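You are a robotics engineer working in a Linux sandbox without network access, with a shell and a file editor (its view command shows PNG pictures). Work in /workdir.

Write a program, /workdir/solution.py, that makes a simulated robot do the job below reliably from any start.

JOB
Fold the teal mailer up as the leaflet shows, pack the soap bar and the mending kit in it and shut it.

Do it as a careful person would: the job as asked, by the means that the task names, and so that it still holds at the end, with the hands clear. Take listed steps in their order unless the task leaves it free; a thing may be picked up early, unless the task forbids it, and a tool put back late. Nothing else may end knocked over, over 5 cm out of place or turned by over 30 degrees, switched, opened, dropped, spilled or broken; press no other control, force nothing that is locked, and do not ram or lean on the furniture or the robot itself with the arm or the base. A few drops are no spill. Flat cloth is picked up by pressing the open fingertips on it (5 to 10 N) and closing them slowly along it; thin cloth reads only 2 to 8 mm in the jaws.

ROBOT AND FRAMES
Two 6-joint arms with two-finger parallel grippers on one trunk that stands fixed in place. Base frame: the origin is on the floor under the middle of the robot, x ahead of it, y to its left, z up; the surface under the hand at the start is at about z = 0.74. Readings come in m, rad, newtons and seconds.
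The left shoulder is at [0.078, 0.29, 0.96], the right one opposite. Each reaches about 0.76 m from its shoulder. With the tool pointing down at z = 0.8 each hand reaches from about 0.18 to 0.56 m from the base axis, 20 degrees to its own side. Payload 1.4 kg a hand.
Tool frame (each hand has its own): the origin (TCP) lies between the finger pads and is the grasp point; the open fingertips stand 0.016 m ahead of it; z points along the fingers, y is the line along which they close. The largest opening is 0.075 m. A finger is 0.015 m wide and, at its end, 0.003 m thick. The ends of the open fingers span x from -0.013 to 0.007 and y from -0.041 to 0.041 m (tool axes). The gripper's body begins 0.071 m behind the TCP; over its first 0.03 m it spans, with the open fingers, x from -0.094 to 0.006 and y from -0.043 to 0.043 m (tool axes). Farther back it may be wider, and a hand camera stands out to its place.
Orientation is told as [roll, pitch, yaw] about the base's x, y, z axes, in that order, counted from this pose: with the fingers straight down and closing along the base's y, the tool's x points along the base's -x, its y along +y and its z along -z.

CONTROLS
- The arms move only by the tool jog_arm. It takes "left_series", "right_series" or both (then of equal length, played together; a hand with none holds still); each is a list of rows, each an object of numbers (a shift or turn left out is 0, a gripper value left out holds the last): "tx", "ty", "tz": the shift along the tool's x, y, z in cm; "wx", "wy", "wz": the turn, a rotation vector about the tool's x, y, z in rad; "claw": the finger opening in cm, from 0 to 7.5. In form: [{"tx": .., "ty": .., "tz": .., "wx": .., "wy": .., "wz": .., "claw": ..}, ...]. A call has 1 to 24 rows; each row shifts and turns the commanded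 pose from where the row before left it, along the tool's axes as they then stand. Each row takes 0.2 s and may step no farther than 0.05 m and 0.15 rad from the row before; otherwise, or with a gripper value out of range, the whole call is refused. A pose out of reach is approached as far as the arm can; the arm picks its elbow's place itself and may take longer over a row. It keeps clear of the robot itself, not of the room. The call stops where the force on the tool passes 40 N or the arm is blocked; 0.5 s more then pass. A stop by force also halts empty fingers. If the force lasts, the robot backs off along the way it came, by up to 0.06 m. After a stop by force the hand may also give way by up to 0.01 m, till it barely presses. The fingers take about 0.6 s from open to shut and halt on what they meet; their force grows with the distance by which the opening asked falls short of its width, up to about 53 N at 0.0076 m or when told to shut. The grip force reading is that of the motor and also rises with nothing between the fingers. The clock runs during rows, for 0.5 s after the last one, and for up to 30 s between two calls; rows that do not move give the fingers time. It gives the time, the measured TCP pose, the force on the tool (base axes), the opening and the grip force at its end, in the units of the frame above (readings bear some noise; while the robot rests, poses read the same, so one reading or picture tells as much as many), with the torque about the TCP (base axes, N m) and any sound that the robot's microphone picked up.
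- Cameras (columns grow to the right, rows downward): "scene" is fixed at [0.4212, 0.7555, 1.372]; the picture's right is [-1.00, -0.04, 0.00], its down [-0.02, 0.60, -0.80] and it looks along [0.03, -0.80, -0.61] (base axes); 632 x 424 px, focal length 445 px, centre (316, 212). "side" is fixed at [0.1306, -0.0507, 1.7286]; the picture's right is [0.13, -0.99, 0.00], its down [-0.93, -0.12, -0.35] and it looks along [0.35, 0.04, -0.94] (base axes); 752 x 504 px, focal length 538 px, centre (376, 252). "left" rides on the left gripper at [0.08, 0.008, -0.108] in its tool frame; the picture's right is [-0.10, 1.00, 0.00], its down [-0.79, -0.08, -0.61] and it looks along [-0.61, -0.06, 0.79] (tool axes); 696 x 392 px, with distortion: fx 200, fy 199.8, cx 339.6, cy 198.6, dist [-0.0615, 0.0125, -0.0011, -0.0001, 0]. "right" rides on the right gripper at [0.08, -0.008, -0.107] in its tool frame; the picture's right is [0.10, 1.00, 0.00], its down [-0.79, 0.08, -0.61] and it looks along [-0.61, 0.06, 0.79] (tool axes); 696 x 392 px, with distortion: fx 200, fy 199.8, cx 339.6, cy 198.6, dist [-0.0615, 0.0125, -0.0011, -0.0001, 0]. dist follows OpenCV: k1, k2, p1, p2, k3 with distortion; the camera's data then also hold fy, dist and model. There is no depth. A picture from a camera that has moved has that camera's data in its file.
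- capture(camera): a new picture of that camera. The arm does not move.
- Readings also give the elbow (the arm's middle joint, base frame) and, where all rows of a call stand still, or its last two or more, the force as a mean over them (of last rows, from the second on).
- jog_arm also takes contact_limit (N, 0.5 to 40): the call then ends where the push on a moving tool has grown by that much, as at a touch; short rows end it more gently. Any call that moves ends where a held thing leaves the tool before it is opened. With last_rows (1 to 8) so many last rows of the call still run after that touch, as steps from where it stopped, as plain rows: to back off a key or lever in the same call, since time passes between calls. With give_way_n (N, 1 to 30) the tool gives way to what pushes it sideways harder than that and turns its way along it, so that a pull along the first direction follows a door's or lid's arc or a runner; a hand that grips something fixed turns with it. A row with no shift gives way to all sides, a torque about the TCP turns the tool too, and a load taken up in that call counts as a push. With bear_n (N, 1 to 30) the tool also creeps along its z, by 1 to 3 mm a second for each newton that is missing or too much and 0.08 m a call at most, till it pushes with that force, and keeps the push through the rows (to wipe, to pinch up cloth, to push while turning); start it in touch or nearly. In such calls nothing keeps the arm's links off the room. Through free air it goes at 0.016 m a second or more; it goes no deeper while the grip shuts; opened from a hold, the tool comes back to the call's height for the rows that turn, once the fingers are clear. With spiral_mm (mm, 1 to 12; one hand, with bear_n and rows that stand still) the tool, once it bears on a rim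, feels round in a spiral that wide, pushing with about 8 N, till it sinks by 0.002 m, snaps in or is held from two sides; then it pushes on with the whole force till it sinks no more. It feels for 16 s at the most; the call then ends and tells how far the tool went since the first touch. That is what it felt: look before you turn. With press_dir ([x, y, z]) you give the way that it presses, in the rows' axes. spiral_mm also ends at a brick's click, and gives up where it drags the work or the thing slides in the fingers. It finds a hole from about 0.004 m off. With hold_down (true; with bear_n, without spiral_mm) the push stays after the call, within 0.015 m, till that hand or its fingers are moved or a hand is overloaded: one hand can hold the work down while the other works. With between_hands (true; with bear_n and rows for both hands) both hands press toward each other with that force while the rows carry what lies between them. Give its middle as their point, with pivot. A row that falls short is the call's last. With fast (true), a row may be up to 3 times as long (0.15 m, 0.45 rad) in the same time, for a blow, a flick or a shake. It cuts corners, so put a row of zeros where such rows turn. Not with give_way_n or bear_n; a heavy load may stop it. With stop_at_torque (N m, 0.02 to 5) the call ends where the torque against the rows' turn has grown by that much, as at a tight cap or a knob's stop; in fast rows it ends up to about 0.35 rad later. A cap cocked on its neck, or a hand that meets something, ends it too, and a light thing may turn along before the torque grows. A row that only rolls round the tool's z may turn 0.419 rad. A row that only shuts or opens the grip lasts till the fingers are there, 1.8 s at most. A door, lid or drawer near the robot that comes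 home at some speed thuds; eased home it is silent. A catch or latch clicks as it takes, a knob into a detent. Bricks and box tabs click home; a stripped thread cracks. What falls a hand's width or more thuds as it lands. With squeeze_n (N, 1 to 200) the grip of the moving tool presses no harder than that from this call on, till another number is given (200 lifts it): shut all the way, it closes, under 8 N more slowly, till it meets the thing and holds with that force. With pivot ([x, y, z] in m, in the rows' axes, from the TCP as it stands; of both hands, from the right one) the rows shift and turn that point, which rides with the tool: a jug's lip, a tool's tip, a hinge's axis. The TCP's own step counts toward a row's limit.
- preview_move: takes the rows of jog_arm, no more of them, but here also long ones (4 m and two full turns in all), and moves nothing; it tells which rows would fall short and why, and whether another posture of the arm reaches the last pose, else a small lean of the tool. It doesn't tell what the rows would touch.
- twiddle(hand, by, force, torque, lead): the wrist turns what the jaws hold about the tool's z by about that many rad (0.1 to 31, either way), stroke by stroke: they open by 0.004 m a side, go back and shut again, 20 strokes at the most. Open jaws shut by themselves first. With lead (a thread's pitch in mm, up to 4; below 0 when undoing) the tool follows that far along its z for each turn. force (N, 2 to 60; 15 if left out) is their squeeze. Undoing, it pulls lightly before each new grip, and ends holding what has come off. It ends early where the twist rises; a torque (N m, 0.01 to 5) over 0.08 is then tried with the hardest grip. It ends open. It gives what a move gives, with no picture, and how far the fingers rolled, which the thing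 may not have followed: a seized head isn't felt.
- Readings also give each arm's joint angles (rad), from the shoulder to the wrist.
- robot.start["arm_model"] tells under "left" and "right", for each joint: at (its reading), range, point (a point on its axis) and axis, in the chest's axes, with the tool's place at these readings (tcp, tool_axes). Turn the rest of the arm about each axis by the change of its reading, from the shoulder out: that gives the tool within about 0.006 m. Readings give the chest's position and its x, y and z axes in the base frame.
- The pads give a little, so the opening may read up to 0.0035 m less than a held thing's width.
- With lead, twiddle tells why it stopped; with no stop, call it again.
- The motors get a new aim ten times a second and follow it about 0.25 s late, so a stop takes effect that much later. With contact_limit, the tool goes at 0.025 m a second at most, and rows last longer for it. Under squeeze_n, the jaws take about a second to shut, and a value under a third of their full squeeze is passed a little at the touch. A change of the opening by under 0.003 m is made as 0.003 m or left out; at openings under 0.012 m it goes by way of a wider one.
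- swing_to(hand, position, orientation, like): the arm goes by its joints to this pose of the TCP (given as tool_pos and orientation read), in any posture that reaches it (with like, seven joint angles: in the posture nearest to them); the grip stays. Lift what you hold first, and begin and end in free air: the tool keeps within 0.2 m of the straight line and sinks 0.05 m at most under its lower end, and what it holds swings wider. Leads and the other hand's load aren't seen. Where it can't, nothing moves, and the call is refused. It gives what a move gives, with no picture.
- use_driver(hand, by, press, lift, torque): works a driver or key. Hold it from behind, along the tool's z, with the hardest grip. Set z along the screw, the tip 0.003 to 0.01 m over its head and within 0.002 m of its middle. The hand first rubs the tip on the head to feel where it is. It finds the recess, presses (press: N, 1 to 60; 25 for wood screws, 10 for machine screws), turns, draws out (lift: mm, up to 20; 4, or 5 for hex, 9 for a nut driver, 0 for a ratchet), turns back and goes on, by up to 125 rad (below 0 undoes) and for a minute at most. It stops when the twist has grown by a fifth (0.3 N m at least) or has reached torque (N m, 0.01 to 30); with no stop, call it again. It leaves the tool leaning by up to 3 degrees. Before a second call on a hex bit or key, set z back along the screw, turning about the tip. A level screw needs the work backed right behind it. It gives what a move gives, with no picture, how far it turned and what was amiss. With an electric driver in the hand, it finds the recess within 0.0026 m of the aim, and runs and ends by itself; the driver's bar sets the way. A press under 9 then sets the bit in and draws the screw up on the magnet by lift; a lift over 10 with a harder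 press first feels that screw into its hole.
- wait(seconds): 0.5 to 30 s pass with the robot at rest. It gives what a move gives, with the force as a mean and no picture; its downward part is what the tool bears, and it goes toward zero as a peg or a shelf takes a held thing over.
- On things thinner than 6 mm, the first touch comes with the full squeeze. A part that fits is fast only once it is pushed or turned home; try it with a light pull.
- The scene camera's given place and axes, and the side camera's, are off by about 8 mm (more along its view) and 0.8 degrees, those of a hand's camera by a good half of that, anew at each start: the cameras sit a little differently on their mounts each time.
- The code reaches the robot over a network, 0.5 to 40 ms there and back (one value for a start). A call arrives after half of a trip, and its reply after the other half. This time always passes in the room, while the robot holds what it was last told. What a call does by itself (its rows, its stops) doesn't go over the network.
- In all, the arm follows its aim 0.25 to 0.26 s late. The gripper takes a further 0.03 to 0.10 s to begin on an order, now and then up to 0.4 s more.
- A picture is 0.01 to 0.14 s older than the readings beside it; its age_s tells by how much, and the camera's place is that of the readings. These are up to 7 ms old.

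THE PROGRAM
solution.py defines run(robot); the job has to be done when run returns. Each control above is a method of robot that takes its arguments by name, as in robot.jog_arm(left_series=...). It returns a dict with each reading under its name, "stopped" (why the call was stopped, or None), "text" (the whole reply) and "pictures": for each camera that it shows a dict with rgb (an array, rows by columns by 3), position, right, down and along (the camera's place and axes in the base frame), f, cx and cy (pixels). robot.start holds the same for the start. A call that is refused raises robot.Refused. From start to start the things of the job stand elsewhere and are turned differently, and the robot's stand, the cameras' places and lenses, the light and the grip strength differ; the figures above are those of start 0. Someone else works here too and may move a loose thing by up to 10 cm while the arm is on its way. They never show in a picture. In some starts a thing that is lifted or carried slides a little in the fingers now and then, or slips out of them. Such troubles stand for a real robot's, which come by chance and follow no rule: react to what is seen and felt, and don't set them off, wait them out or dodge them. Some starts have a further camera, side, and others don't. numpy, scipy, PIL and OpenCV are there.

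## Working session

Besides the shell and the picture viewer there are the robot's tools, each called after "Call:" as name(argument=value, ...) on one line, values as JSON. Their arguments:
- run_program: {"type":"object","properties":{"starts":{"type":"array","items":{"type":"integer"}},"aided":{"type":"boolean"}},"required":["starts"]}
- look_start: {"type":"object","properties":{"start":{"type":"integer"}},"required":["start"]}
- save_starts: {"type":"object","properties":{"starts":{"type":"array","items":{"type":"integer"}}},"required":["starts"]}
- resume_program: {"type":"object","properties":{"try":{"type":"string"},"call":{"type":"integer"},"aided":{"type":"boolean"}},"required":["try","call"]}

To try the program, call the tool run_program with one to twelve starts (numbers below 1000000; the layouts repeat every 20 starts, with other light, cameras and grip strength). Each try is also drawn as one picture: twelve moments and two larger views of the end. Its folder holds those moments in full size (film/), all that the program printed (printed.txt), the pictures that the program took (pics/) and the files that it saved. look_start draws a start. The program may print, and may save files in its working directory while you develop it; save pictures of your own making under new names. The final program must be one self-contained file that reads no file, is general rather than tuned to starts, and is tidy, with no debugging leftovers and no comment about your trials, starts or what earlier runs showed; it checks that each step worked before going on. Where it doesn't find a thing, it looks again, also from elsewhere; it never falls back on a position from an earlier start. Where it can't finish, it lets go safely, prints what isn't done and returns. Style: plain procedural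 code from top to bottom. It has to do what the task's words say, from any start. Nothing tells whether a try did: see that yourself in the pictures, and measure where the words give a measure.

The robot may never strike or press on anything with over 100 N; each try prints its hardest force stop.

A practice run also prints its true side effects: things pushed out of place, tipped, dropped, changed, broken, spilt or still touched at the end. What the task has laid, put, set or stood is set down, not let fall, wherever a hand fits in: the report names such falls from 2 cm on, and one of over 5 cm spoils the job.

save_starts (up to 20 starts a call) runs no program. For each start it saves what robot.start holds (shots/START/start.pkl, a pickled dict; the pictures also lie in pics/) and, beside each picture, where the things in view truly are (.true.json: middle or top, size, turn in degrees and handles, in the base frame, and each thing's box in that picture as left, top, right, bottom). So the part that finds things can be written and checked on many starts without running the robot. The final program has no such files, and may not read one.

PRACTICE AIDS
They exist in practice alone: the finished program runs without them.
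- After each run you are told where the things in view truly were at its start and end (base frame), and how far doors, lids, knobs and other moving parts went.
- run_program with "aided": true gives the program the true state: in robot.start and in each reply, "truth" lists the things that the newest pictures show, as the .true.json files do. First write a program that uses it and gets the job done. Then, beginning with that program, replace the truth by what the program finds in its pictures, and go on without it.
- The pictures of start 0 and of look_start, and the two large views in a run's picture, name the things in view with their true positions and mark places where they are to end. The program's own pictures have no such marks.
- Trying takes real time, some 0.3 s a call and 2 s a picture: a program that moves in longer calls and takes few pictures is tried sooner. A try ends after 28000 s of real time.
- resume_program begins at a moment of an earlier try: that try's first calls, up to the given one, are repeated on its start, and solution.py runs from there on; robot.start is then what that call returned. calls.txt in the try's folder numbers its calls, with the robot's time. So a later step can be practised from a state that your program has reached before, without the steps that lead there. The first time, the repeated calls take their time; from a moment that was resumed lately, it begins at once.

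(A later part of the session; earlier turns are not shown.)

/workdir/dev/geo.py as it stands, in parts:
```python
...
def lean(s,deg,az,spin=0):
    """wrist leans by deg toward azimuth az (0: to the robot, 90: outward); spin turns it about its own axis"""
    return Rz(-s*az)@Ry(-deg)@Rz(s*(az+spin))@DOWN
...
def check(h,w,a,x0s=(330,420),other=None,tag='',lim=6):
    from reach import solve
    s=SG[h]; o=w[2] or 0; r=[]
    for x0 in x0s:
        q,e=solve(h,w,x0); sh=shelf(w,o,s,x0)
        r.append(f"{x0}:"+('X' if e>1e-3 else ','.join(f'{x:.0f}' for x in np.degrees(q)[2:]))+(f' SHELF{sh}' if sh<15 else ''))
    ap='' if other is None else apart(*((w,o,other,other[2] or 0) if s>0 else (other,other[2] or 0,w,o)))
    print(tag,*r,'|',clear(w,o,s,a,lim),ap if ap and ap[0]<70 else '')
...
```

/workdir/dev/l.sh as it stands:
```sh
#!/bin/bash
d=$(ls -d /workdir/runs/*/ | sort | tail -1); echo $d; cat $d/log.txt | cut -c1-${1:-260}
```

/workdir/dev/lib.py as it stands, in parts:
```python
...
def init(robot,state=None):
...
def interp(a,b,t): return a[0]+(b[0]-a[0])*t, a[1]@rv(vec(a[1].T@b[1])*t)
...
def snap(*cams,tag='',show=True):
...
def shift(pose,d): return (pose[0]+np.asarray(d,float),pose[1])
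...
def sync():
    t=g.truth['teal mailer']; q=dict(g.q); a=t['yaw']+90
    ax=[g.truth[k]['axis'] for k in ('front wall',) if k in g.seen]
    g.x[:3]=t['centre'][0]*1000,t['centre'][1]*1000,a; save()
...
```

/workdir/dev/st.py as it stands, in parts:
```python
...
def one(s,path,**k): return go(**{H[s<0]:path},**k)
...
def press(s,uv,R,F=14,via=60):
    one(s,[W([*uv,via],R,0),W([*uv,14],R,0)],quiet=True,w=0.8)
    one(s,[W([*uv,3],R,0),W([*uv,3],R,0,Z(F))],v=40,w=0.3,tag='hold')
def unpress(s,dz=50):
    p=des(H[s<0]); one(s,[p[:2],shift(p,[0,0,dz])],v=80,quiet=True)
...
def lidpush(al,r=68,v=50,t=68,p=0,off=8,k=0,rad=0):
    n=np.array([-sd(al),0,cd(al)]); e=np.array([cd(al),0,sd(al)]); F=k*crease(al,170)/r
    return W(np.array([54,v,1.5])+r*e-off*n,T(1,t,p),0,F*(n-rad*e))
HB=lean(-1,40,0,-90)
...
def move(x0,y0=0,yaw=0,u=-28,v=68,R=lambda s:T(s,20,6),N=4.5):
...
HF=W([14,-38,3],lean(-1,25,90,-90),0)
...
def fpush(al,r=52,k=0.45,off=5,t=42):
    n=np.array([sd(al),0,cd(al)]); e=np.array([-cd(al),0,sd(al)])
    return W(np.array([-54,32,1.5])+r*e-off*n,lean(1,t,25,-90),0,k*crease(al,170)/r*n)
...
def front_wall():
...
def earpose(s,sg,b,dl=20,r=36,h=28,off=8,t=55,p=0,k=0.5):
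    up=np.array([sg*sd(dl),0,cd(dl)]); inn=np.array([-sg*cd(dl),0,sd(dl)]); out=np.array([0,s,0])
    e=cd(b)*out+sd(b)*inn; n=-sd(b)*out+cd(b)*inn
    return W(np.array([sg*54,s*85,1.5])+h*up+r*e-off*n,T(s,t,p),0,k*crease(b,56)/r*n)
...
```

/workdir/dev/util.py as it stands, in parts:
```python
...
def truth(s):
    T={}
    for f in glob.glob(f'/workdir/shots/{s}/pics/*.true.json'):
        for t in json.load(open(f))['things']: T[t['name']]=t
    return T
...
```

```bash
cd /workdir; head -12 runs/040_start0/log.txt | cut -c1-170; cat > solution.py <<'E'
import sys; sys.path.insert(0,'/workdir/dev')
from st import *
def fp(al,F,r=52,off=4,t=25):
    n=np.array([sd(al),0,cd(al)]); e=np.array([-cd(al),0,sd(al)])
    return W(np.array([-54,36,1.5])+r*e-off*n,lean(1,t,25,-90),0,F*n)
def run(robot):
    init(robot,('039_start0',85))
    go(left=[fp(120,6,t=36),fp(138,7,t=30)],v=60,w=0.3,tag='f')
    for a,F in((145,10),(152,14),(160,18),(168,22),(174,26)): go(left=fp(a,F),v=40,w=0.3,hold=1,tag=f'f{a}')
    snap('scene')
    go(left=[fp(a,12*max(a-90,0)/70,t=30) for a in range(160,65,-10)],v=25,tag='ease')
    snap('scene')
E
```

```text
#78 hold R6,-44,-2 e-8,-6,-5 F0,0,-21 | F=21 B=66 Lbe=-1 Rt=16 Ri=2 Rfe=1 Rbe=-1 B+lid~66 | b 1,-2,1 y-1 t0
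#79 under L-109,34,7 e-3,2,-3 F1,0,-1 | F=21 B=66 Lbe=-1 Rt=16 Ri=2 Rfe=1 Rbe=-1 B+lid~66 | b 1,-2,1 y-1 t0
#80 f L-20,34,35 e-5,2,-2 F6,-1,-8 | F=139 B=66 Lt=12 Lfe=-7 Lbe=-1 Rt=16 Rfe=-7 Rbe=-1 B+lid~66 | b 1,-2,1 y-1 t0
#81 snap scene  F=139 B=66 Lt=12 Lfe=-7 Lbe=-1 Rt=16 Rfe=-7 Rbe=-1 B+lid~66 | b 1,-2,1 y-1 t0
#82 ease L-86,33,42 e-1,1,-2 F0,0,-1 | F=71 B=66 Lt=12 Lfe=-1 Rt=16 Ri=2 Rfe=-1 Rbe=-1 B+lid~66 | b 1,-2,1 y-1 t0
#84 snap scene  F=71 B=66 Lfe=-1 Lbe=-1 Rt=16 Ri=2 Rfe=-1 Rbe=-1 B+lid~66 | b 1,-2,1 y-1 t0
#87 ear L-52,55,33 e-12,-3,-3 F-1,0,-1 | F=55 B=66 Lt=12 Li=7 Lfe=154 Lbe=-1 Rt=16 Rfe=-1 Rbe=-1 | b 0,0,1 y0 t0
#88 snap scene  F=55 B=66 Lt=12 Li=7 Lfe=155 Lbe=-1 Rt=16 Rfe=-1 Rbe=-1 | b 0,0,1 y0 t0
#89 ease L-39,109,35 e-2,-1,-2 F0,1,1 | F=55 B=66 Lt=12 Li=7 Lfe=79 Lbe=-1 Rt=16 Rfe=-1 Rbe=-1 | b 0,0,1 y0 t0
#92 ear L51,60,39 e8,2,2 F1,-1,-1 | F=55 B=52 Lt=12 Lfe=79 Lbe=137 Lw=19 Rt=16 Rfe=-1 Rbe=-1 B+lid~52 | b 0,0,1 y0 t0
#93 snap scene  F=55 B=52 Lt=12 Lfe=79 Lbe=137 Lw=19 Rt=16 Rfe=-1 Rbe=-1 B+lid~52 | b 0,0,1 y0 t0
#94 ease L41,109,37 e1,-1,-1 F-1,1,1 | F=55 B=54 Lt=12 Li=7 Lfe=79 Lbe=70 Lw=19 Rt=16 Rfe=-1 Rbe=-1 B+lid~54 | b 0,0,1 y0 t0
```

Call:
resume_program(try="039_start0", call=85, aided=true)

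```text
start 0: the program ran to its end; ended at 139 s after 4 calls; force stops 1, the hardest at 40 N; side effects: mailer is still touched; mailer front is still touched; picture: runs/048_start0/film.png
truly, at the start (base frame, m): teal mailer middle [0.369, -0.019, 0.741], turned -100.0 degrees; soap bar middle [0.449, 0.33, 0.749], turned 41.0 degrees; teal mailer inside top [0.373, -0.02, 0.743], turned -100.0 degrees; mending kit middle [0.491, -0.334, 0.749], turned -180.0 degrees; teal mailer right outer wall middle [0.347, -0.137, 0.741], turned to -0.0 degrees (shut 90.0, open 0.0); teal mailer right front ear middle [0.266, -0.111, 0.741], turned to -0.0 degrees (shut 90.0, open 0.0); teal mailer right wall top middle [0.341, -0.171, 0.741], turned to 0.0 degrees (shut 90.0, open 0.0); teal mailer right inner wall middle [0.335, -0.205, 0.741], turned to 0.0 degrees (shut 90.0, open 0.0); teal mailer left front ear middle [0.306, 0.103, 0.741], turned to -0.0 degrees (shut 90.0, open 0.0); teal mailer right back ear middle [0.432, -0.141, 0.741], turned to 0.0 degrees (shut 90.0, open 0.0); teal mailer front wall middle [0.285, -0.004, 0.741], turned to 0.0 degrees (shut 90.0, open 0.0); teal mailer left wall top middle [0.397, 0.133, 0.741], turned to 0.0 degrees (shut 90.0, open 0.0); teal mailer left outer wall middle [0.391, 0.099, 0.741], turned to -0.0 degrees (shut 90.0, open 0.0); teal mailer left inner wall middle [0.403, 0.167, 0.741], turned to 0.0 degrees (shut 90.0, open 0.0); teal mailer back wall middle [0.453, -0.035, 0.741], turned to -0.0 degrees (shut 90.0, open 0.0); teal mailer right lid wing middle [0.518, -0.148, 0.741], turned to 0.0 degrees (shut 90.0, open 0.0)
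truly, at the end (base frame, m): teal mailer middle [0.465, -0.012, 0.742], turned -103.0 degrees; soap bar middle [0.449, 0.33, 0.749], turned 41.0 degrees; teal mailer inside top [0.469, -0.012, 0.743], turned -103.0 degrees; mending kit middle [0.491, -0.334, 0.749], turned -180.0 degrees; teal mailer front wall middle [0.407, 0.002, 0.772], turned to 79.1 degrees (shut 90.0, open 0.0); teal mailer right front ear middle [0.384, -0.105, 0.771], turned to 1.1 degrees (shut 90.0, open 0.0); teal mailer right outer wall middle [0.439, -0.129, 0.742], turned to 0.0 degrees (shut 90.0, open 0.0); teal mailer left front ear middle [0.431, 0.108, 0.771], turned to 0.5 degrees (shut 90.0, open 0.0); teal mailer back wall middle [0.531, -0.026, 0.77], turned to 65.3 degrees (shut 90.0, open 0.0); teal mailer right wall top middle [0.431, -0.163, 0.743], turned to 15.3 degrees (shut 90.0, open 0.0); teal mailer right back ear middle [0.507, -0.132, 0.769], turned to -1.2 degrees (shut 90.0, open 0.0); teal mailer left outer wall middle [0.491, 0.106, 0.742], turned to -0.0 degrees (shut 90.0, open 0.0); teal mailer right inner wall middle [0.424, -0.195, 0.752], turned to 1.6 degrees (shut 90.0, open 0.0); teal mailer left wall top middle [0.499, 0.14, 0.742], turned to 11.7 degrees (shut 90.0, open 0.0); teal mailer left back ear middle [0.554, 0.08, 0.769], turned to -1.2 degrees (shut 90.0, open 0.0); teal mailer lid middle [0.565, -0.034, 0.846], turned to -0.2 degrees (shut 90.0, open 0.0)
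truly, parts that move: teal mailer right outer wall turns from 90 (shut) to 0 (open) degrees: -0 at the start, -0 to 0.5 on the way, 0 at the end; teal mailer right front ear turns from 90 (shut) to 0 (open) degrees: -0 at the start, -0 to 1.1 on the way, 1.1 at the end; teal mailer right wall top turns from 90 (shut) to 0 (open) degrees: 0 at the start, 0 to 15.7 on the way, 15.3 at the end; teal mailer right inner wall turns from 90 (shut) to 0 (open) degrees: 0 at the start, 0 to 1.8 on the way, 1.6 at the end; teal mailer left front ear turns from 90 (shut) to 0 (open) degrees: -0 at the start, -0 to 0.5 on the way, 0.5 at the end; teal mailer right back ear turns from 90 (shut) to 0 (open) degrees: 0 at the start, -1.2 to 0 on the way, -1.2 at the end; teal mailer front wall turns from 90 (shut) to 0 (open) degrees: 0 at the start, 0 to 118 on the way, 79.1 at the end; teal mailer left wall top turns from 90 (shut) to 0 (open) degrees: 0 at the start, 0 to 12 on the way, 11.7 at the end
```

```bash
cd /workdir; dev/l.sh 170
```

```text
/workdir/runs/048_start0/
#86 f L-23,28,48 e-5,-8,9 F10,-1,-14 | F=118 B=66 Lt=12 Lbe=-1 Rt=16 Ri=2 Rfe=1 Rbe=-1 | b 6,-4,1 y-4 t0
#87 f145 L-21,28,47 e-8,-8,13 F12,0,-19 | F=118 B=66 Lt=12 Lbe=-1 Rt=16 Ri=2 Rfe=1 Rbe=-1 | b 7,-5,1 y-5 t0
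#88 f152 L-21,28,47 e-11,-8,17 F15,-1,-26 | F=118 B=66 Lt=12 Lbe=-1 Rt=16 Ri=2 Rfe=1 Rbe=-1 | b 7,-5,1 y-5 t0
#89 f160 L-33,31,32 e-26,-5,9 F15,0,-32 | F=79 B=65 Lt=12 Lbe=-1 Rt=15 Ri=2 Rfe=1 Rbe=-1 | b 28,-7,2 y-10 t0 stopped in row 3 (left hand): the force on the tool passed it
stopped in row 3 (left hand): the force on the tool passed its limit at 40 N (the readings are from after the stop); the commanded pose is now the measured one
```

```bash
cd /workdir; cat > solution.py <<'E'
import sys; sys.path.insert(0,'/workdir/dev')
from st import *
def fp(al,F,r=52,off=4,t=42):
    n=np.array([sd(al),0,cd(al)]); e=np.array([-cd(al),0,sd(al)])
    return W(np.array([-54,34,1.5])+r*e-off*n,lean(1,t,25,-90),0,F*n)
def run(robot):
    init(robot,('040_start0',81))
    for a,F in((145,10),(152,13),(160,16),(168,19),(174,22)): go(left=fp(a,F,t=42-(a-145)/2),v=40,w=0.3,hold=1,tag=f'f{a}')
    snap('scene')
    go(left=[fp(a,12*max(a-90,0)/70,t=min(42,42-(a-145)/2)) for a in range(160,65,-10)],v=25,tag='ease')
    snap('scene')
E
```

```text
(no output)
```

Call:
resume_program(try="040_start0", call=81, aided=true)

```text
start 0: the program ran to its end; ended at 145 s after 8 calls; force stops 0; side effects: mailer is still touched; picture: runs/049_start0/film.png
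truly, at the start (base frame, m): teal mailer middle [0.369, -0.019, 0.741], turned -100.0 degrees; soap bar middle [0.449, 0.33, 0.749], turned 41.0 degrees; teal mailer inside top [0.373, -0.02, 0.743], turned -100.0 degrees; mending kit middle [0.491, -0.334, 0.749], turned -180.0 degrees; teal mailer right outer wall middle [0.347, -0.137, 0.741], turned to -0.0 degrees (shut 90.0, open 0.0); teal mailer right front ear middle [0.266, -0.111, 0.741], turned to -0.0 degrees (shut 90.0, open 0.0); teal mailer right wall top middle [0.341, -0.171, 0.741], turned to 0.0 degrees (shut 90.0, open 0.0); teal mailer right inner wall middle [0.335, -0.205, 0.741], turned to 0.0 degrees (shut 90.0, open 0.0); teal mailer left front ear middle [0.306, 0.103, 0.741], turned to -0.0 degrees (shut 90.0, open 0.0); teal mailer right back ear middle [0.432, -0.141, 0.741], turned to 0.0 degrees (shut 90.0, open 0.0); teal mailer front wall middle [0.285, -0.004, 0.741], turned to 0.0 degrees (shut 90.0, open 0.0); teal mailer left wall top middle [0.397, 0.133, 0.741], turned to 0.0 degrees (shut 90.0, open 0.0); teal mailer left outer wall middle [0.391, 0.099, 0.741], turned to -0.0 degrees (shut 90.0, open 0.0); teal mailer left inner wall middle [0.403, 0.167, 0.741], turned to 0.0 degrees (shut 90.0, open 0.0); teal mailer back wall middle [0.453, -0.035, 0.741], turned to -0.0 degrees (shut 90.0, open 0.0); teal mailer right lid wing middle [0.518, -0.148, 0.741], turned to 0.0 degrees (shut 90.0, open 0.0)
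truly, at the end (base frame, m): teal mailer middle [0.438, -0.005, 0.741], turned -94.0 degrees; soap bar middle [0.449, 0.33, 0.749], turned 41.0 degrees; teal mailer inside top [0.442, -0.005, 0.743], turned -94.0 degrees; mending kit middle [0.491, -0.334, 0.749], turned -180.0 degrees; teal mailer front wall middle [0.386, -0.002, 0.773], turned to 92.5 degrees (shut 90.0, open 0.0); teal mailer left front ear middle [0.377, 0.102, 0.772], turned to -41.3 degrees (shut 90.0, open 0.0); teal mailer back wall middle [0.505, -0.009, 0.771], turned to 66.4 degrees (shut 90.0, open 0.0); teal mailer right outer wall middle [0.43, -0.125, 0.741], turned to 0.0 degrees (shut 90.0, open 0.0); teal mailer right back ear middle [0.498, -0.118, 0.769], turned to -1.2 degrees (shut 90.0, open 0.0); teal mailer right front ear middle [0.363, -0.103, 0.772], turned to -41.3 degrees (shut 90.0, open 0.0); teal mailer right wall top middle [0.428, -0.159, 0.742], turned to 15.7 degrees (shut 90.0, open 0.0); teal mailer left outer wall middle [0.446, 0.115, 0.742], turned to 0.0 degrees (shut 90.0, open 0.0); teal mailer lid middle [0.538, -0.012, 0.847], turned to -0.2 degrees (shut 90.0, open 0.0); teal mailer right lid wing middle [0.532, -0.112, 0.847], turned to 0.3 degrees (shut 90.0, open 0.0); teal mailer right inner wall middle [0.426, -0.192, 0.753], turned to 1.8 degrees (shut 90.0, open 0.0); teal mailer left wall top middle [0.449, 0.149, 0.742], turned to 12.0 degrees (shut 90.0, open 0.0)
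truly, parts that move: teal mailer right outer wall turns from 90 (shut) to 0 (open) degrees: -0 at the start, -0 to 0.5 on the way, 0 at the end; teal mailer right front ear turns from 90 (shut) to 0 (open) degrees: -0 at the start, -78.4 to 1.1 on the way, -41.3 at the end; teal mailer right wall top turns from 90 (shut) to 0 (open) degrees: 0 at the start, 0 to 15.7 on the way, 15.7 at the end; teal mailer right inner wall turns from 90 (shut) to 0 (open) degrees: 0 at the start, 0 to 1.8 on the way, 1.8 at the end; teal mailer left front ear turns from 90 (shut) to 0 (open) degrees: -0 at the start, -78.4 to 0.5 on the way, -41.3 at the end; teal mailer right back ear turns from 90 (shut) to 0 (open) degrees: 0 at the start, -1.2 to 0 on the way, -1.2 at the end; teal mailer front wall turns from 90 (shut) to 0 (open) degrees: 0 at the start, 0 to 161.4 on the way, 92.5 at the end; teal mailer left wall top turns from 90 (shut) to 0 (open) degrees: 0 at the start, 0 to 12 on the way, 12 at the end
```

```bash
cd /workdir; dev/l.sh 170
```

```text
/workdir/runs/049_start0/
#82 f145 L-18,34,31 e-4,0,-3 F8,0,-11 | F=143 B=66 Lt=12 Lfe=-18 Lbe=-1 Rt=16 Rfe=-18 Rbe=-1 B+lid~66 | b 1,-2,1 y-1 t0
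#83 f152 L-16,34,28 e-6,0,-2 F11,-1,-18 | F=148 B=66 Lt=12 Lfe=-30 Lbe=-1 Rt=16 Rfe=-30 Rbe=-1 B+lid~66 | b 1,-2,1 y-1 t0
#84 f160 L-12,34,20 e-6,0,-3 F10,-1,-22 | F=159 B=66 Lt=12 Lfe=-67 Lbe=-1 Rt=16 Rfe=-67 Rbe=-1 B+lid~66 | b 1,-2,1 y-1 t0
#85 f168 L-12,34,16 e-8,0,0 F9,0,-29 | F=161 B=66 Lt=12 Lfe=-78 Lbe=-1 Rt=16 Rfe=-78 Rbe=-1 B+lid~66 | b 1,-2,1 y-1 t0
#86 f174 L-15,36,12 e-13,2,1 F7,0,-33 | F=161 B=66 Lt=12 Lfe=-78 Lbe=-1 Rt=16 Rfe=-78 Rbe=-1 B+lid~66 | b 1,-2,1 y-1 t0
#87 snap scene  F=161 B=66 Lt=12 Lfe=-78 Lbe=-1 Rt=16 Rfe=-78 Rbe=-1 B+lid~66 | b 1,-2,1 y-1 t0
#88 ease L-77,35,48 e-2,1,-1 F1,0,-1 | F=92 B=66 Lt=12 Lfe=-41 Rt=16 Ri=2 Rfe=-41 Rbe=-1 B+lid~66 | b 1,-2,1 y-1 t0
#89 snap scene  F=92 B=66 Lt=12 Lfe=-41 Rt=16 Ri=2 Rfe=-41 Rbe=-1 B+lid~66 | b 1,-2,1 y-1 t0
```

```bash
cd /workdir; cut -c1-170 runs/033_start0/log.txt; cat runs/033_start0/solution.py; grep -l back_wall runs/*/solution.py
```

```text
#30 pinch R-1,-194,30 e-1,2,3 F0,0,-1 o2.1 | Lt=12 Li=7 Rt=26 Ri=10 Rbe=1 | b -0,3,1 y0 t0
#31 lift R-19,-195,61 e-5,1,-1 F1,0,0 o2.1 | Lt=12 Li=7 Ro=4 Rt=26 Ri=8 Rbe=1 F~-16 B~16 B+lid~17 | b -7,-0,30 y0 t17
#32 under L170,62,37 e2,7,-8 F1,-3,0 | Lw=4 Ro=6 Rt=27 Ri=7 Rfe=2 Rbe=1 F~-15 B+lid~16 | b -7,-2,32 y0 t17
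#33 snap scene  Lw=4 Ro=6 Rt=27 Ri=7 Rfe=2 Rbe=1 F~-15 B+lid~16 | b -7,-2,32 y0 t17
#34 lower R-6,-196,39 e-3,0,0 F0,0,0 o2.1 | B=2 Lw=4 Ro=7 Rt=33 Ri=11 Rfe=5 Rbe=1 F~-5 B+lid~8 | b -4,-4,38 y1 t15
#36 out R-26,-151,111 e-1,-1,1 F1,0,-2 | B=1 Lw=3 Rt=16 Ri=2 Rfe=2 Rbe=1 F~-6 B+lid~9 | b -6,-4,39 y1 t14
#38 hold R-23,-17,-3 e-1,-2,-6 F0,-1,-21 | F=1 B=20 lid=6 Lw=41 Rt=15 Rfe=1 Rbe=1 B+lid~25 | b -1,-6,1 y-3 t0
#39 snap scene  F=1 B=20 lid=6 Lw=41 Rt=15 Rfe=1 Rbe=1 B+lid~25 | b -1,-6,1 y-3 t0
#40 b35 L156,58,57 e3,3,-4 F-2,0,2 R-22,-18,-3 e0,-3,-6 F0,-1,-21 | F=1 B=30 lid=7 Lw=39 Rt=15 Rfe=1 Rbe=1 B+lid~36 | b -1,-6,1 y-3 t0
#41 b50 L133,60,78 e1,5,-5 F-2,-1,2 R-22,-18,-3 e0,-3,-6 F0,-1,-20 | F=1 B=46 lid=7 Lw=31 Rt=15 Rfe=1 Rbe=1 B+lid~53 | b -1,-6,1 y-3 t0
#42 b65 L108,58,92 e1,3,-4 F-3,0,1 R-22,-18,-2 e0,-3,-5 F1,-1,-21 | F=1 B=63 lid=7 Lw=21 Rt=15 Rfe=1 Rbe=1 B+lid~69 | b -1,-6,1 y-3 t0
#43 snap scene  F=1 B=63 lid=7 Lw=21 Rt=15 Rfe=1 Rbe=1 B+lid~69 | b -1,-6,1 y-3 t0
#44 b75 L86,53,97 e-2,3,1 F-2,-2,0 R-21,-18,-2 e1,-3,-5 F1,-1,-20 | F=1 B=76 lid=6 Lw=19 Rt=15 Rfe=1 Rbe=1 B+lid~82 | b -1,-6,1 y-3 t0
#45 b85 L55,41,78 e-13,-4,7 F-2,0,-1 R-21,-18,-2 e1,-3,-5 F2,-1,-20 | F=1 B=95 lid=4 Lt=12 Lw=19 Rfe=1 Rbe=1 B+lid~99 | b -1,-6,1 y-3 t0
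#46 b100 L21,43,50 e-31,-2,-7 F-1,-1,-3 R-20,-18,-2 e2,-3,-5 F3,-1,-20 | F=1 B=131 Lt=12 Lw=19 Rfe=1 B+lid~132 | b -1,-6,1 y-3 t0
#47 snap scene  F=1 B=131 Lt=12 Lw=19 Rfe=1 B+lid~132 | b -1,-6,1 y-3 t0
#48 b115 L17,44,47 e-20,-1,-7 F-3,0,-4 R-21,-18,-2 e1,-3,-5 F3,-1,-20 | F=1 B=135 lid=-3 Lt=12 Lbe=-1 Lw=19 Rfe=1 Rbe=-1 B+lid~131 | b -1,-6,1 y-3 t0
#49 b132 L14,44,43 e-6,-1,-2 F-4,1,-7 R-21,-18,-2 e1,-3,-5 F2,-1,-20 | F=1 B=138 lid=-7 Lt=12 Lbe=-6 Lw=19 Rfe=1 Rbe=-6 B+lid~131 | b -1,-6,1 y-3 t0
#50 snap scene  F=1 B=138 lid=-7 Lt=12 Lbe=-6 Lw=19 Rfe=1 Rbe=-6 B+lid~131 | b -1,-6,1 y-3 t0
#52 ease L81,43,52 e-1,-2,3 F0,1,-1 R-22,-19,-3 e0,-4,-6 F0,-1,-21 | F=1 B=79 Lt=12 Lbe=-1 Lw=19 Rt=15 Rfe=1 Rbe=-1 B+lid~78 | b -1,-6,1 y-3 t0
#55 snap scene  F=1 B=73 Li=7 Lbe=-1 Lw=19 Rfe=1 Rbe=-1 B+lid~72 | b -1,-6,1 y-3 t0
import sys; sys.path.insert(0,'/workdir/dev')
from st import *
def run(robot):
    init(robot,('029_start0',24))
    both(lambda s:W([0,s*245,70],T(s,8,5)),quiet=True); snap('scene',show=False); sync(); back_wall()
runs/025_start0/solution.py
runs/028_start0/solution.py
runs/029_start0/solution.py
runs/030_start0/solution.py
runs/031_start0/solution.py
runs/032_start0/solution.py
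runs/033_start0/solution.py
```

```bash
cd /workdir; cat >> dev/st.py <<'E'
def bpress(al,F,r=50,v=45,t=30,off=4,p=0):
    n=np.array([-sd(al),0,cd(al)]); e=np.array([cd(al),0,sd(al)])
    return W(np.array([54,v,1.5])+r*e-off*n,T(1,t,p),0,F*n)
def fpress(al,F,r=52,off=4,t=42):
    n=np.array([sd(al),0,cd(al)]); e=np.array([-cd(al),0,sd(al)])
    return W(np.array([-54,34,1.5])+r*e-off*n,lean(1,t,25,-90),0,F*n)
E
cat > dev/r7.py <<'E'
from st import *
init(None,('033_start0',47))
for al,t,p,lid in ((131,55,0,-5),(140,45,0,-15),(150,35,-5,-30),(160,30,-10,-45),(160,20,-10,-45),(160,30,0,-45)):
    a=dict(B=al,lid=lid,Lw=19,Lbe=-max(al-138,0)*3.3,Rbe=-max(al-138,0)*3.3,Lt=12,Li=7,Rt=15)
    check('left',bpress(al,0,t=t,p=p),a,(345,375),W([-22,-15,3],HB,0),tag=f'{al} {t} {p}',lim=10)
for le in (40,30,22):
  for lid in(-30,-40,-50,-60): check('right',W([-22,-15,3],lean(-1,le,0,-90),0),dict(B=160,lid=lid),(345,375),tag=f'{le} {lid}')
for t in(66,72,78):
  for al,r in((20,115),(50,112),(75,100)): check('left',lidpush(al,r,55,t,2),dict(B=al,lid=5,Lw=15),(345,375),tag=f'{t} {al}',lim=4)
E
cd dev; python r7.py
```

```text
131 55 0 345:117,-0,38,28 375:108,6,38,26 | f/B -1, f/lid 4, f/Lbe 8, f/Lw 6, g/B 4, g/lid 4, g/Lbe 8, g/Lw 6 (60, 'cam/body')
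140 45 0 345:115,8,48,27 375:107,13,48,25 | f/B -1, f/lid 5, f/Lw 7, g/B 6, g/lid 6, g/Lw 7 (46, 'cam/body')
150 35 -5 345:106,23,56,25 375:97,29,56,23 | f/B -1, f/lid 6, g/lid 9 (34, 'cam/body')
160 30 -10 345:98,33,59,23 375:88,39,59,21 | f/B 0, f/lid 5 (31, 'cam/body')
160 20 -10 345:93,41,68,26 375:82,47,68,24 | f/B 1, f/lid 6, cam/tuck 9 (30, 'cam/body')
160 30 0 345:112,17,63,29 375:103,22,63,27 | f/B 0, f/lid 6, g/lid 9 (20, 'cam/body')
40 -30 345:118,2,126,-30 375:116,1,125,-35 | f/base -1, body/lid -16, body/tuck -9, body/Lw -4, wrist/lid 6, wrist/tuck -8 
40 -40 345:118,2,126,-30 375:116,1,125,-35 | f/base -1, body/lid -3, body/tuck -1, body/Lw -4 
40 -50 345:118,2,126,-30 375:116,1,125,-35 | f/base -1 
40 -60 345:118,2,126,-30 375:116,1,125,-35 | f/base -1 
30 -30 345:114,12,116,-31 375:110,12,115,-35 | f/base -1, g/lid -7, g/Lw -2, body/lid -15, body/tuck -6, body/Lw -4, wrist/lid 3, wrist/tuck -32, stick/tuck -6 
30 -40 345:114,12,116,-31 375:110,12,115,-35 | f/base -1, body/lid -16, body/tuck -5, body/Lw -4, wrist/lid 2, wrist/tuck -9 
30 -50 345:114,12,116,-31 375:110,12,115,-35 | f/base -1, body/lid -5, body/tuck -2, body/Lw -4 
30 -60 345:114,12,116,-31 375:110,12,115,-35 | f/base -1 
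22 -30 345:109,20,109,-33 375:105,21,108,-36 | f/base -1, g/lid -8, g/Lw -2, f/lid 5, body/lid -16, body/tuck -6, body/Lw -4, wrist/lid 3, wrist/tuck -17, stick/tuck 3 
22 -40 345:109,20,109,-33 375:105,21,108,-36 | f/base -1, g/lid -5, g/Lw -2, body/lid -15, body/tuck -2, body/Lw -4, wrist/lid -1, wrist/tuck -31, stick/tuck -6 
22 -50 345:109,20,109,-33 375:105,21,108,-36 | f/base -1, body/lid -16, body/tuck -1, body/Lw -4, wrist/lid -2, wrist/tuck -7 
22 -60 345:109,20,109,-33 375:105,21,108,-36 | f/base -1, body/lid -4, body/tuck 0, body/Lw -4 
66 20 345:74,16,26,25 375:59,25,26,24 | f/lid -4, f/Lw -4, g/lid -1, g/Lw -9, body/Lw 4 
66 50 345:88,14,27,26 375:76,21,26,25 | f/lid -3, f/Lw -3, g/lid -1, g/Lw -8, body/Lw 1 
66 75 345:104,6,27,28 375:94,12,27,27 | f/lid -0, f/Lw -0, g/lid -0, g/Lw -0 
72 20 345:76,7,21,30 375:61,16,20,29 | f/lid -4, f/Lw -3, g/lid 1, g/Lw -10 
72 50 345:91,4,21,31 375:79,12,21,30 | f/lid -2, f/Lw -2, g/lid 1, g/Lw -5, body/Lw 3 
72 75 345:106,-4,21,34 375:96,2,21,32 | f/lid 0, f/Lw 0, g/lid 0, g/Lw 0 
78 20 345:79,-7,15,39 375:65,2,15,38 | f/lid -2, f/Lw -2, g/lid 2, g/Lw -6 
78 50 345:94,-11,16,41 375:83,-3,15,39 | f/lid -1, f/Lw -1, g/lid 2, g/Lw -2 
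78 75 345:109,-20,16,43 375:100,-13,16,41 | f/lid 1, f/Lw 1, g/lid 2, g/Lw 1 
```

```bash
cd /workdir; cat > solution.py <<'E'
import sys; sys.path.insert(0,'/workdir/dev')
from st import *
def run(robot):
    init(robot,('033_start0',47)); hb=lambda f:W([-22,-15,3],HB,0,(f,0,-20))
    for a,F,t,p in((135,7,52,0),(145,11,42,-3),(154,16,33,-7),(163,21,26,-10),(168,23,26,-10)): go(left=bpress(a,F,t=t,p=p),right=hb(3),v=40,w=0.3,hold=1,tag=f'b{a}')
    snap('scene')
    go(left=[bpress(a,10*max(a-90,0)/70,t=np.interp(a,(120,160),(58,28)),p=np.interp(a,(135,160),(0,-10))) for a in range(160,65,-10)],right=[hb(0)],v=25,tag='ease')
    snap('scene')
    go(left=[W([100,120,50],T(1,58,0),0),W([100,190,70],T(1,50,5),0)],quiet=True); unpress(-1)
    snap('scene')
E
```

```text
(no output)
```

Call:
resume_program(try="033_start0", call=47, aided=true)

```text
start 0: the program ran to its end; ended at 81 s after 11 calls; force stops 0; side effects: none; picture: runs/050_start0/film.png
truly, at the start (base frame, m): teal mailer middle [0.369, -0.019, 0.741], turned -100.0 degrees; soap bar middle [0.449, 0.33, 0.749], turned 41.0 degrees; teal mailer inside top [0.373, -0.02, 0.743], turned -100.0 degrees; mending kit middle [0.491, -0.334, 0.749], turned -180.0 degrees; teal mailer right outer wall middle [0.347, -0.137, 0.741], turned to -0.0 degrees (shut 90.0, open 0.0); teal mailer right front ear middle [0.266, -0.111, 0.741], turned to -0.0 degrees (shut 90.0, open 0.0); teal mailer right wall top middle [0.341, -0.171, 0.741], turned to 0.0 degrees (shut 90.0, open 0.0); teal mailer right inner wall middle [0.335, -0.205, 0.741], turned to 0.0 degrees (shut 90.0, open 0.0); teal mailer left front ear middle [0.306, 0.103, 0.741], turned to -0.0 degrees (shut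 90.0, open 0.0); teal mailer right back ear middle [0.432, -0.141, 0.741], turned to 0.0 degrees (shut 90.0, open 0.0); teal mailer front wall middle [0.285, -0.004, 0.741], turned to 0.0 degrees (shut 90.0, open 0.0); teal mailer left wall top middle [0.397, 0.133, 0.741], turned to 0.0 degrees (shut 90.0, open 0.0); teal mailer left outer wall middle [0.391, 0.099, 0.741], turned to -0.0 degrees (shut 90.0, open 0.0); teal mailer left inner wall middle [0.403, 0.167, 0.741], turned to 0.0 degrees (shut 90.0, open 0.0); teal mailer back wall middle [0.453, -0.035, 0.741], turned to -0.0 degrees (shut 90.0, open 0.0); teal mailer right lid wing middle [0.518, -0.148, 0.741], turned to 0.0 degrees (shut 90.0, open 0.0)
truly, at the end (base frame, m): teal mailer middle [0.347, -0.01, 0.741], turned -96.0 degrees; soap bar middle [0.449, 0.33, 0.749], turned 41.0 degrees; teal mailer inside top [0.351, -0.011, 0.743], turned -96.0 degrees; mending kit middle [0.491, -0.334, 0.749], turned -180.0 degrees; teal mailer back wall middle [0.402, -0.016, 0.773], turned to 88.1 degrees (shut 90.0, open 0.0); teal mailer front wall middle [0.262, -0.001, 0.742], turned to 1.3 degrees (shut 90.0, open 0.0); teal mailer lid middle [0.422, -0.018, 0.853], turned to -20.3 degrees (shut 90.0, open 0.0); teal mailer left inner wall middle [0.366, 0.176, 0.753], turned to 7.0 degrees (shut 90.0, open 0.0); teal mailer left back ear middle [0.425, 0.087, 0.771], turned to -33.4 degrees (shut 90.0, open 0.0); teal mailer left lid wing middle [0.426, 0.081, 0.856], turned to 19.0 degrees (shut 90.0, open 0.0); teal mailer right outer wall middle [0.334, -0.13, 0.742], turned to 0.0 degrees (shut 90.0, open 0.0); teal mailer left wall top middle [0.363, 0.144, 0.742], turned to 12.3 degrees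 (shut 90.0, open 0.0); teal mailer right front ear middle [0.252, -0.11, 0.743], turned to 1.1 degrees (shut 90.0, open 0.0); teal mailer right back ear middle [0.406, -0.12, 0.771], turned to -40.5 degrees (shut 90.0, open 0.0); teal mailer right lid wing middle [0.412, -0.118, 0.853], turned to 0.3 degrees (shut 90.0, open 0.0); teal mailer left outer wall middle [0.359, 0.109, 0.742], turned to 0.0 degrees (shut 90.0, open 0.0)
truly, parts that move: teal mailer right outer wall turns from 90 (shut) to 0 (open) degrees: -0 at the start, -0 to 6.7 on the way, 0 at the end; teal mailer right front ear turns from 90 (shut) to 0 (open) degrees: -0 at the start, -0 to 4.9 on the way, 1.1 at the end; teal mailer right wall top turns from 90 (shut) to 0 (open) degrees: 0 at the start, 0 to 32.7 on the way, 15.4 at the end; teal mailer right inner wall turns from 90 (shut) to 0 (open) degrees: 0 at the start, 0 to 11.2 on the way, 1.8 at the end; teal mailer left front ear turns from 90 (shut) to 0 (open) degrees: -0 at the start, -0 to 0.5 on the way, 0.5 at the end; teal mailer right back ear turns from 90 (shut) to 0 (open) degrees: 0 at the start, -78.8 to 1 on the way, -40.5 at the end; teal mailer front wall turns from 90 (shut) to 0 (open) degrees: 0 at the start, 0 to 5.9 on the way, 1.3 at the end; teal mailer left wall top turns from 90 (shut) to 0 (open) degrees: 0 at the start, 0 to 12.6 on the way, 12.3 at the end
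```

```bash
cd /workdir; dev/l.sh 190
```

```text
/workdir/runs/050_start0/
#48 b135 L14,44,44 e-8,-1,4 F-4,-1,-7 R-21,-18,-2 e1,-3,-5 F2,-1,-20 | F=1 B=138 lid=-7 Lt=12 Lbe=-6 Lw=19 Rfe=1 Rbe=-6 B+lid~131 | b -1,-6,1 y-3 t0
#49 b145 L10,45,41 e-5,0,7 F-5,-2,-12 R-21,-18,-2 e1,-3,-5 F2,-1,-20 | F=1 B=141 lid=-12 Lt=12 Lbe=-12 Lw=19 Rfe=1 Rbe=-12 B+lid~129 | b -1,-6,1 y-3 t0
#50 b154 L4,46,33 e-7,1,6 F-7,-2,-19 R-21,-18,-2 e1,-3,-5 F2,-1,-20 | F=1 B=147 lid=-24 Lt=12 Lbe=-28 Lw=19 Rfe=1 Rbe=-28 B+lid~124 | b -1,-6,1 y-3 t0
#51 b163 L-2,46,19 e-9,1,-1 F-6,0,-22 R-21,-18,-2 e1,-3,-5 F2,-1,-21 | F=1 B=161 lid=-47 Lt=12 Lbe=-76 Lw=19 Rfe=1 Rbe=-76 B+lid~114 | b -1,-6,1 y-3 t0
#52 b168 L-1,46,17 e-7,1,2 F-5,-1,-25 R-21,-18,-2 e1,-3,-5 F2,-1,-21 | F=1 B=162 lid=-48 Lt=12 Lbe=-77 Lw=19 Rfe=1 Rbe=-79 B+lid~114 | b -1,-6,1 y-3 t0
#53 snap scene  F=1 B=162 lid=-48 Lt=12 Lbe=-77 Lw=19 Rfe=1 Rbe=-79 B+lid~114 | b -1,-6,1 y-3 t0
#54 ease L74,44,50 e0,-1,3 F0,0,0 R-22,-19,-3 e0,-4,-6 F0,-1,-21 | F=1 B=91 lid=-20 Lt=12 Lbe=-40 Lw=19 Rt=15 Rfe=1 Rbe=-40 B+lid~71 | b -1,-6,1 y-3 t0
#55 snap scene  F=1 B=91 lid=-20 Lt=12 Lbe=-40 Lw=19 Rt=15 Rfe=1 Rbe=-40 B+lid~71 | b -1,-6,1 y-3 t0
#58 snap scene  F=1 B=88 lid=-20 Lt=12 Li=7 Lbe=-33 Lw=19 Rfe=1 Rbe=-40 B+lid~68 | b -1,-6,1 y-3 t0
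```

View /workdir/v/m0.png

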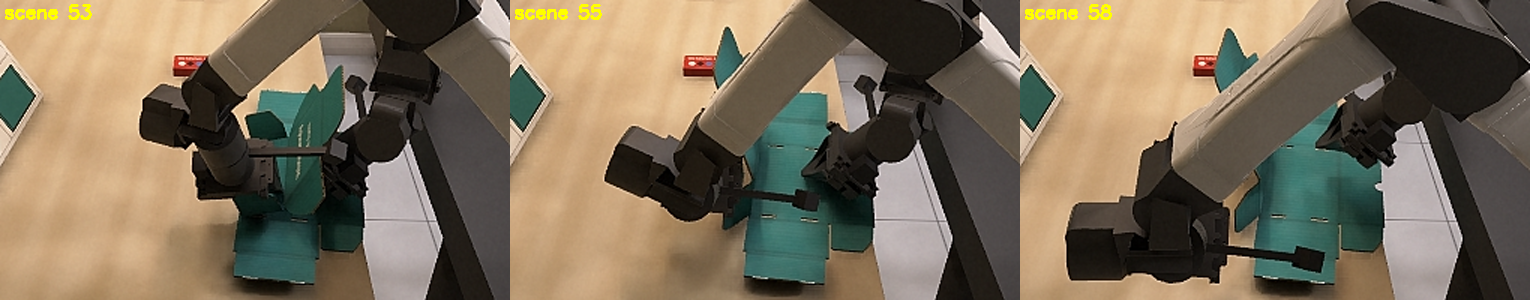

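```bash
cd /workdir; cat >> dev/st.py <<'E'
def front_wall2():
    press(-1,at(HF)[:2],HF[1],22)
    go(left=[W([-135,28,25],lean(1,38,25,-90),0),W([-125,25,8],lean(1,38,25,-90),0),fpush(15,k=0)],v=80,tag='under')
    go(left=[fpush(a) for a in(35,55,75,90,105,120,132)]+[fpress(a,F,t=42-(a-145)/2) for a,F in((145,10),(154,15),(163,20),(168,22))],v=60,w=0.3,hold=1,tag='f')
    go(left=[fpress(a,10*max(a-90,0)/70,t=min(42,42-(a-145)/2)) for a in range(160,65,-10)],v=25,tag='ease')
    go(left=W([-110,60,90],lean(1,30,25,-90),0),quiet=True); snap('scene'); sync()
def ears(s,h=20):
    for sg,t,p in((-1,55,5),(1,50,26)):
        dl=90-g.truth['back wall' if sg>0 else 'front wall']['now']
        E=lambda b,**k:earpose(s,sg,b,dl,t=t,p=p,h=h,**k)
        one(s,[W([sg*112,s*150,70],T(s,t,p),0),W([sg*112,s*118,h],T(s,t,p),0)],quiet=True)
        one(s,[E(-30,k=0)]+[E(b) for b in(0,25,50,75,100,120,135,150)],v=60,w=0.3,tag='ear'); snap('scene')
        one(s,[E(b,k=0.5*max(b-80,0)/70) for b in range(135,50,-15)],v=30,tag='ease')
        one(s,shift(E(50,k=0),[0,s*30,50]),quiet=True)
E
cat runs/040_start0/solution.py; cat > solution.py <<'E'
import sys; sys.path.insert(0,'/workdir/dev')
from st import *
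def run(robot):
    init(robot,('050_start0',58)); sync()
    go(left=W([-30,170,110],T(1,30,6),0),right=W([-30,-110,110],T(-1,20,6),0),quiet=True)
    move(450); front_wall(); front_wall2()
    go(left=W([-100,160,90],T(1,50,5),0),quiet=True); ears(1)
    go(left=W([-10,160,120],lean(1,25,90,-50),0),right=[shift(des('right'),[0,0,0])[:2],W([-10,-60,90],HF[1],0),W([-60,-170,100],T(-1,50,5),0)],quiet=True)
    press(1,(0,38),lean(1,25,90,-90),20,90); ears(-1); snap('scene')
E
```

```text
import sys; sys.path.insert(0,'/workdir/dev')
from st import *
def run(robot):
    init(robot,('038_start0',76)); front_wall2()
    go(left=W([-70,170,110],T(1,45,5),0),quiet=True)
    ears(1); unpress(-1,80); go(right=W([-60,-170,120],T(-1,45,5),0),quiet=True)
    snap('scene'); sync()
    press(1,(0,30),lean(1,25,90,-90),18,90); ears(-1); unpress(1,90); snap('scene'); sync()
```

Call:
resume_program(try="050_start0", call=58, aided=true)

```text
start 0: the program ran to its end; ended at 204 s after 54 calls; force stops 0; side effects: mailer is still touched; picture: runs/051_start0/film.png
truly, at the start (base frame, m): teal mailer middle [0.369, -0.019, 0.741], turned -100.0 degrees; soap bar middle [0.449, 0.33, 0.749], turned 41.0 degrees; teal mailer inside top [0.373, -0.02, 0.743], turned -100.0 degrees; mending kit middle [0.491, -0.334, 0.749], turned -180.0 degrees; teal mailer right outer wall middle [0.347, -0.137, 0.741], turned to -0.0 degrees (shut 90.0, open 0.0); teal mailer right front ear middle [0.266, -0.111, 0.741], turned to -0.0 degrees (shut 90.0, open 0.0); teal mailer right wall top middle [0.341, -0.171, 0.741], turned to 0.0 degrees (shut 90.0, open 0.0); teal mailer right inner wall middle [0.335, -0.205, 0.741], turned to 0.0 degrees (shut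 90.0, open 0.0); teal mailer left front ear middle [0.306, 0.103, 0.741], turned to -0.0 degrees (shut 90.0, open 0.0); teal mailer right back ear middle [0.432, -0.141, 0.741], turned to 0.0 degrees (shut 90.0, open 0.0); teal mailer front wall middle [0.285, -0.004, 0.741], turned to 0.0 degrees (shut 90.0, open 0.0); teal mailer left wall top middle [0.397, 0.133, 0.741], turned to 0.0 degrees (shut 90.0, open 0.0); teal mailer left outer wall middle [0.391, 0.099, 0.741], turned to -0.0 degrees (shut 90.0, open 0.0); teal mailer left inner wall middle [0.403, 0.167, 0.741], turned to 0.0 degrees (shut 90.0, open 0.0); teal mailer back wall middle [0.453, -0.035, 0.741], turned to -0.0 degrees (shut 90.0, open 0.0); teal mailer right lid wing middle [0.518, -0.148, 0.741], turned to 0.0 degrees (shut 90.0, open 0.0)
truly, at the end (base frame, m): teal mailer middle [0.441, -0.004, 0.741], turned -93.0 degrees; soap bar middle [0.449, 0.33, 0.749], turned 41.0 degrees; teal mailer inside top [0.445, -0.004, 0.743], turned -93.0 degrees; mending kit middle [0.491, -0.334, 0.749], turned -180.0 degrees; teal mailer left front ear middle [0.404, 0.085, 0.778], turned to 84.9 degrees (shut 90.0, open 0.0); teal mailer left back ear middle [0.492, 0.084, 0.779], turned to 74.9 degrees (shut 90.0, open 0.0); teal mailer left outer wall middle [0.448, 0.116, 0.742], turned to 0.1 degrees (shut 90.0, open 0.0); teal mailer front wall middle [0.377, 0.0, 0.771], turned to 70.3 degrees (shut 90.0, open 0.0); teal mailer right back ear middle [0.482, -0.099, 0.778], turned to 72.3 degrees (shut 90.0, open 0.0); teal mailer back wall middle [0.508, -0.008, 0.77], turned to 64.7 degrees (shut 90.0, open 0.0); teal mailer right inner wall middle [0.43, -0.191, 0.753], turned to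 1.7 degrees (shut 90.0, open 0.0); teal mailer right wall top middle [0.432, -0.158, 0.742], turned to 15.5 degrees (shut 90.0, open 0.0); teal mailer right outer wall middle [0.434, -0.124, 0.742], turned to 0.0 degrees (shut 90.0, open 0.0); teal mailer right lid wing middle [0.556, -0.111, 0.833], turned to -0.5 degrees (shut 90.0, open 0.0); teal mailer left wall top middle [0.45, 0.151, 0.742], turned to 11.9 degrees (shut 90.0, open 0.0); teal mailer right front ear middle [0.394, -0.089, 0.778], turned to 84.2 degrees (shut 90.0, open 0.0)
truly, parts that move: teal mailer right outer wall turns from 90 (shut) to 0 (open) degrees: -0 at the start, -0 to 2.5 on the way, 0 at the end; teal mailer right front ear turns from 90 (shut) to 0 (open) degrees: -0 at the start, -78.5 to 162.9 on the way, 84.2 at the end; teal mailer right wall top turns from 90 (shut) to 0 (open) degrees: 0 at the start, 0 to 26.8 on the way, 15.5 at the end; teal mailer right inner wall turns from 90 (shut) to 0 (open) degrees: 0 at the start, 0 to 8.9 on the way, 1.7 at the end; teal mailer left front ear turns from 90 (shut) to 0 (open) degrees: -0 at the start, -78.5 to 166 on the way, 84.9 at the end; teal mailer right back ear turns from 90 (shut) to 0 (open) degrees: 0 at the start, -78.8 to 142.5 on the way, 72.3 at the end; teal mailer front wall turns from 90 (shut) to 0 (open) degrees: 0 at the start, 0 to 161.5 on the way, 70.3 at the end; teal mailer left wall top turns from 90 (shut) to 0 (open) degrees: 0 at the start, 0 to 12.3 on the way, 11.9 at the end
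```

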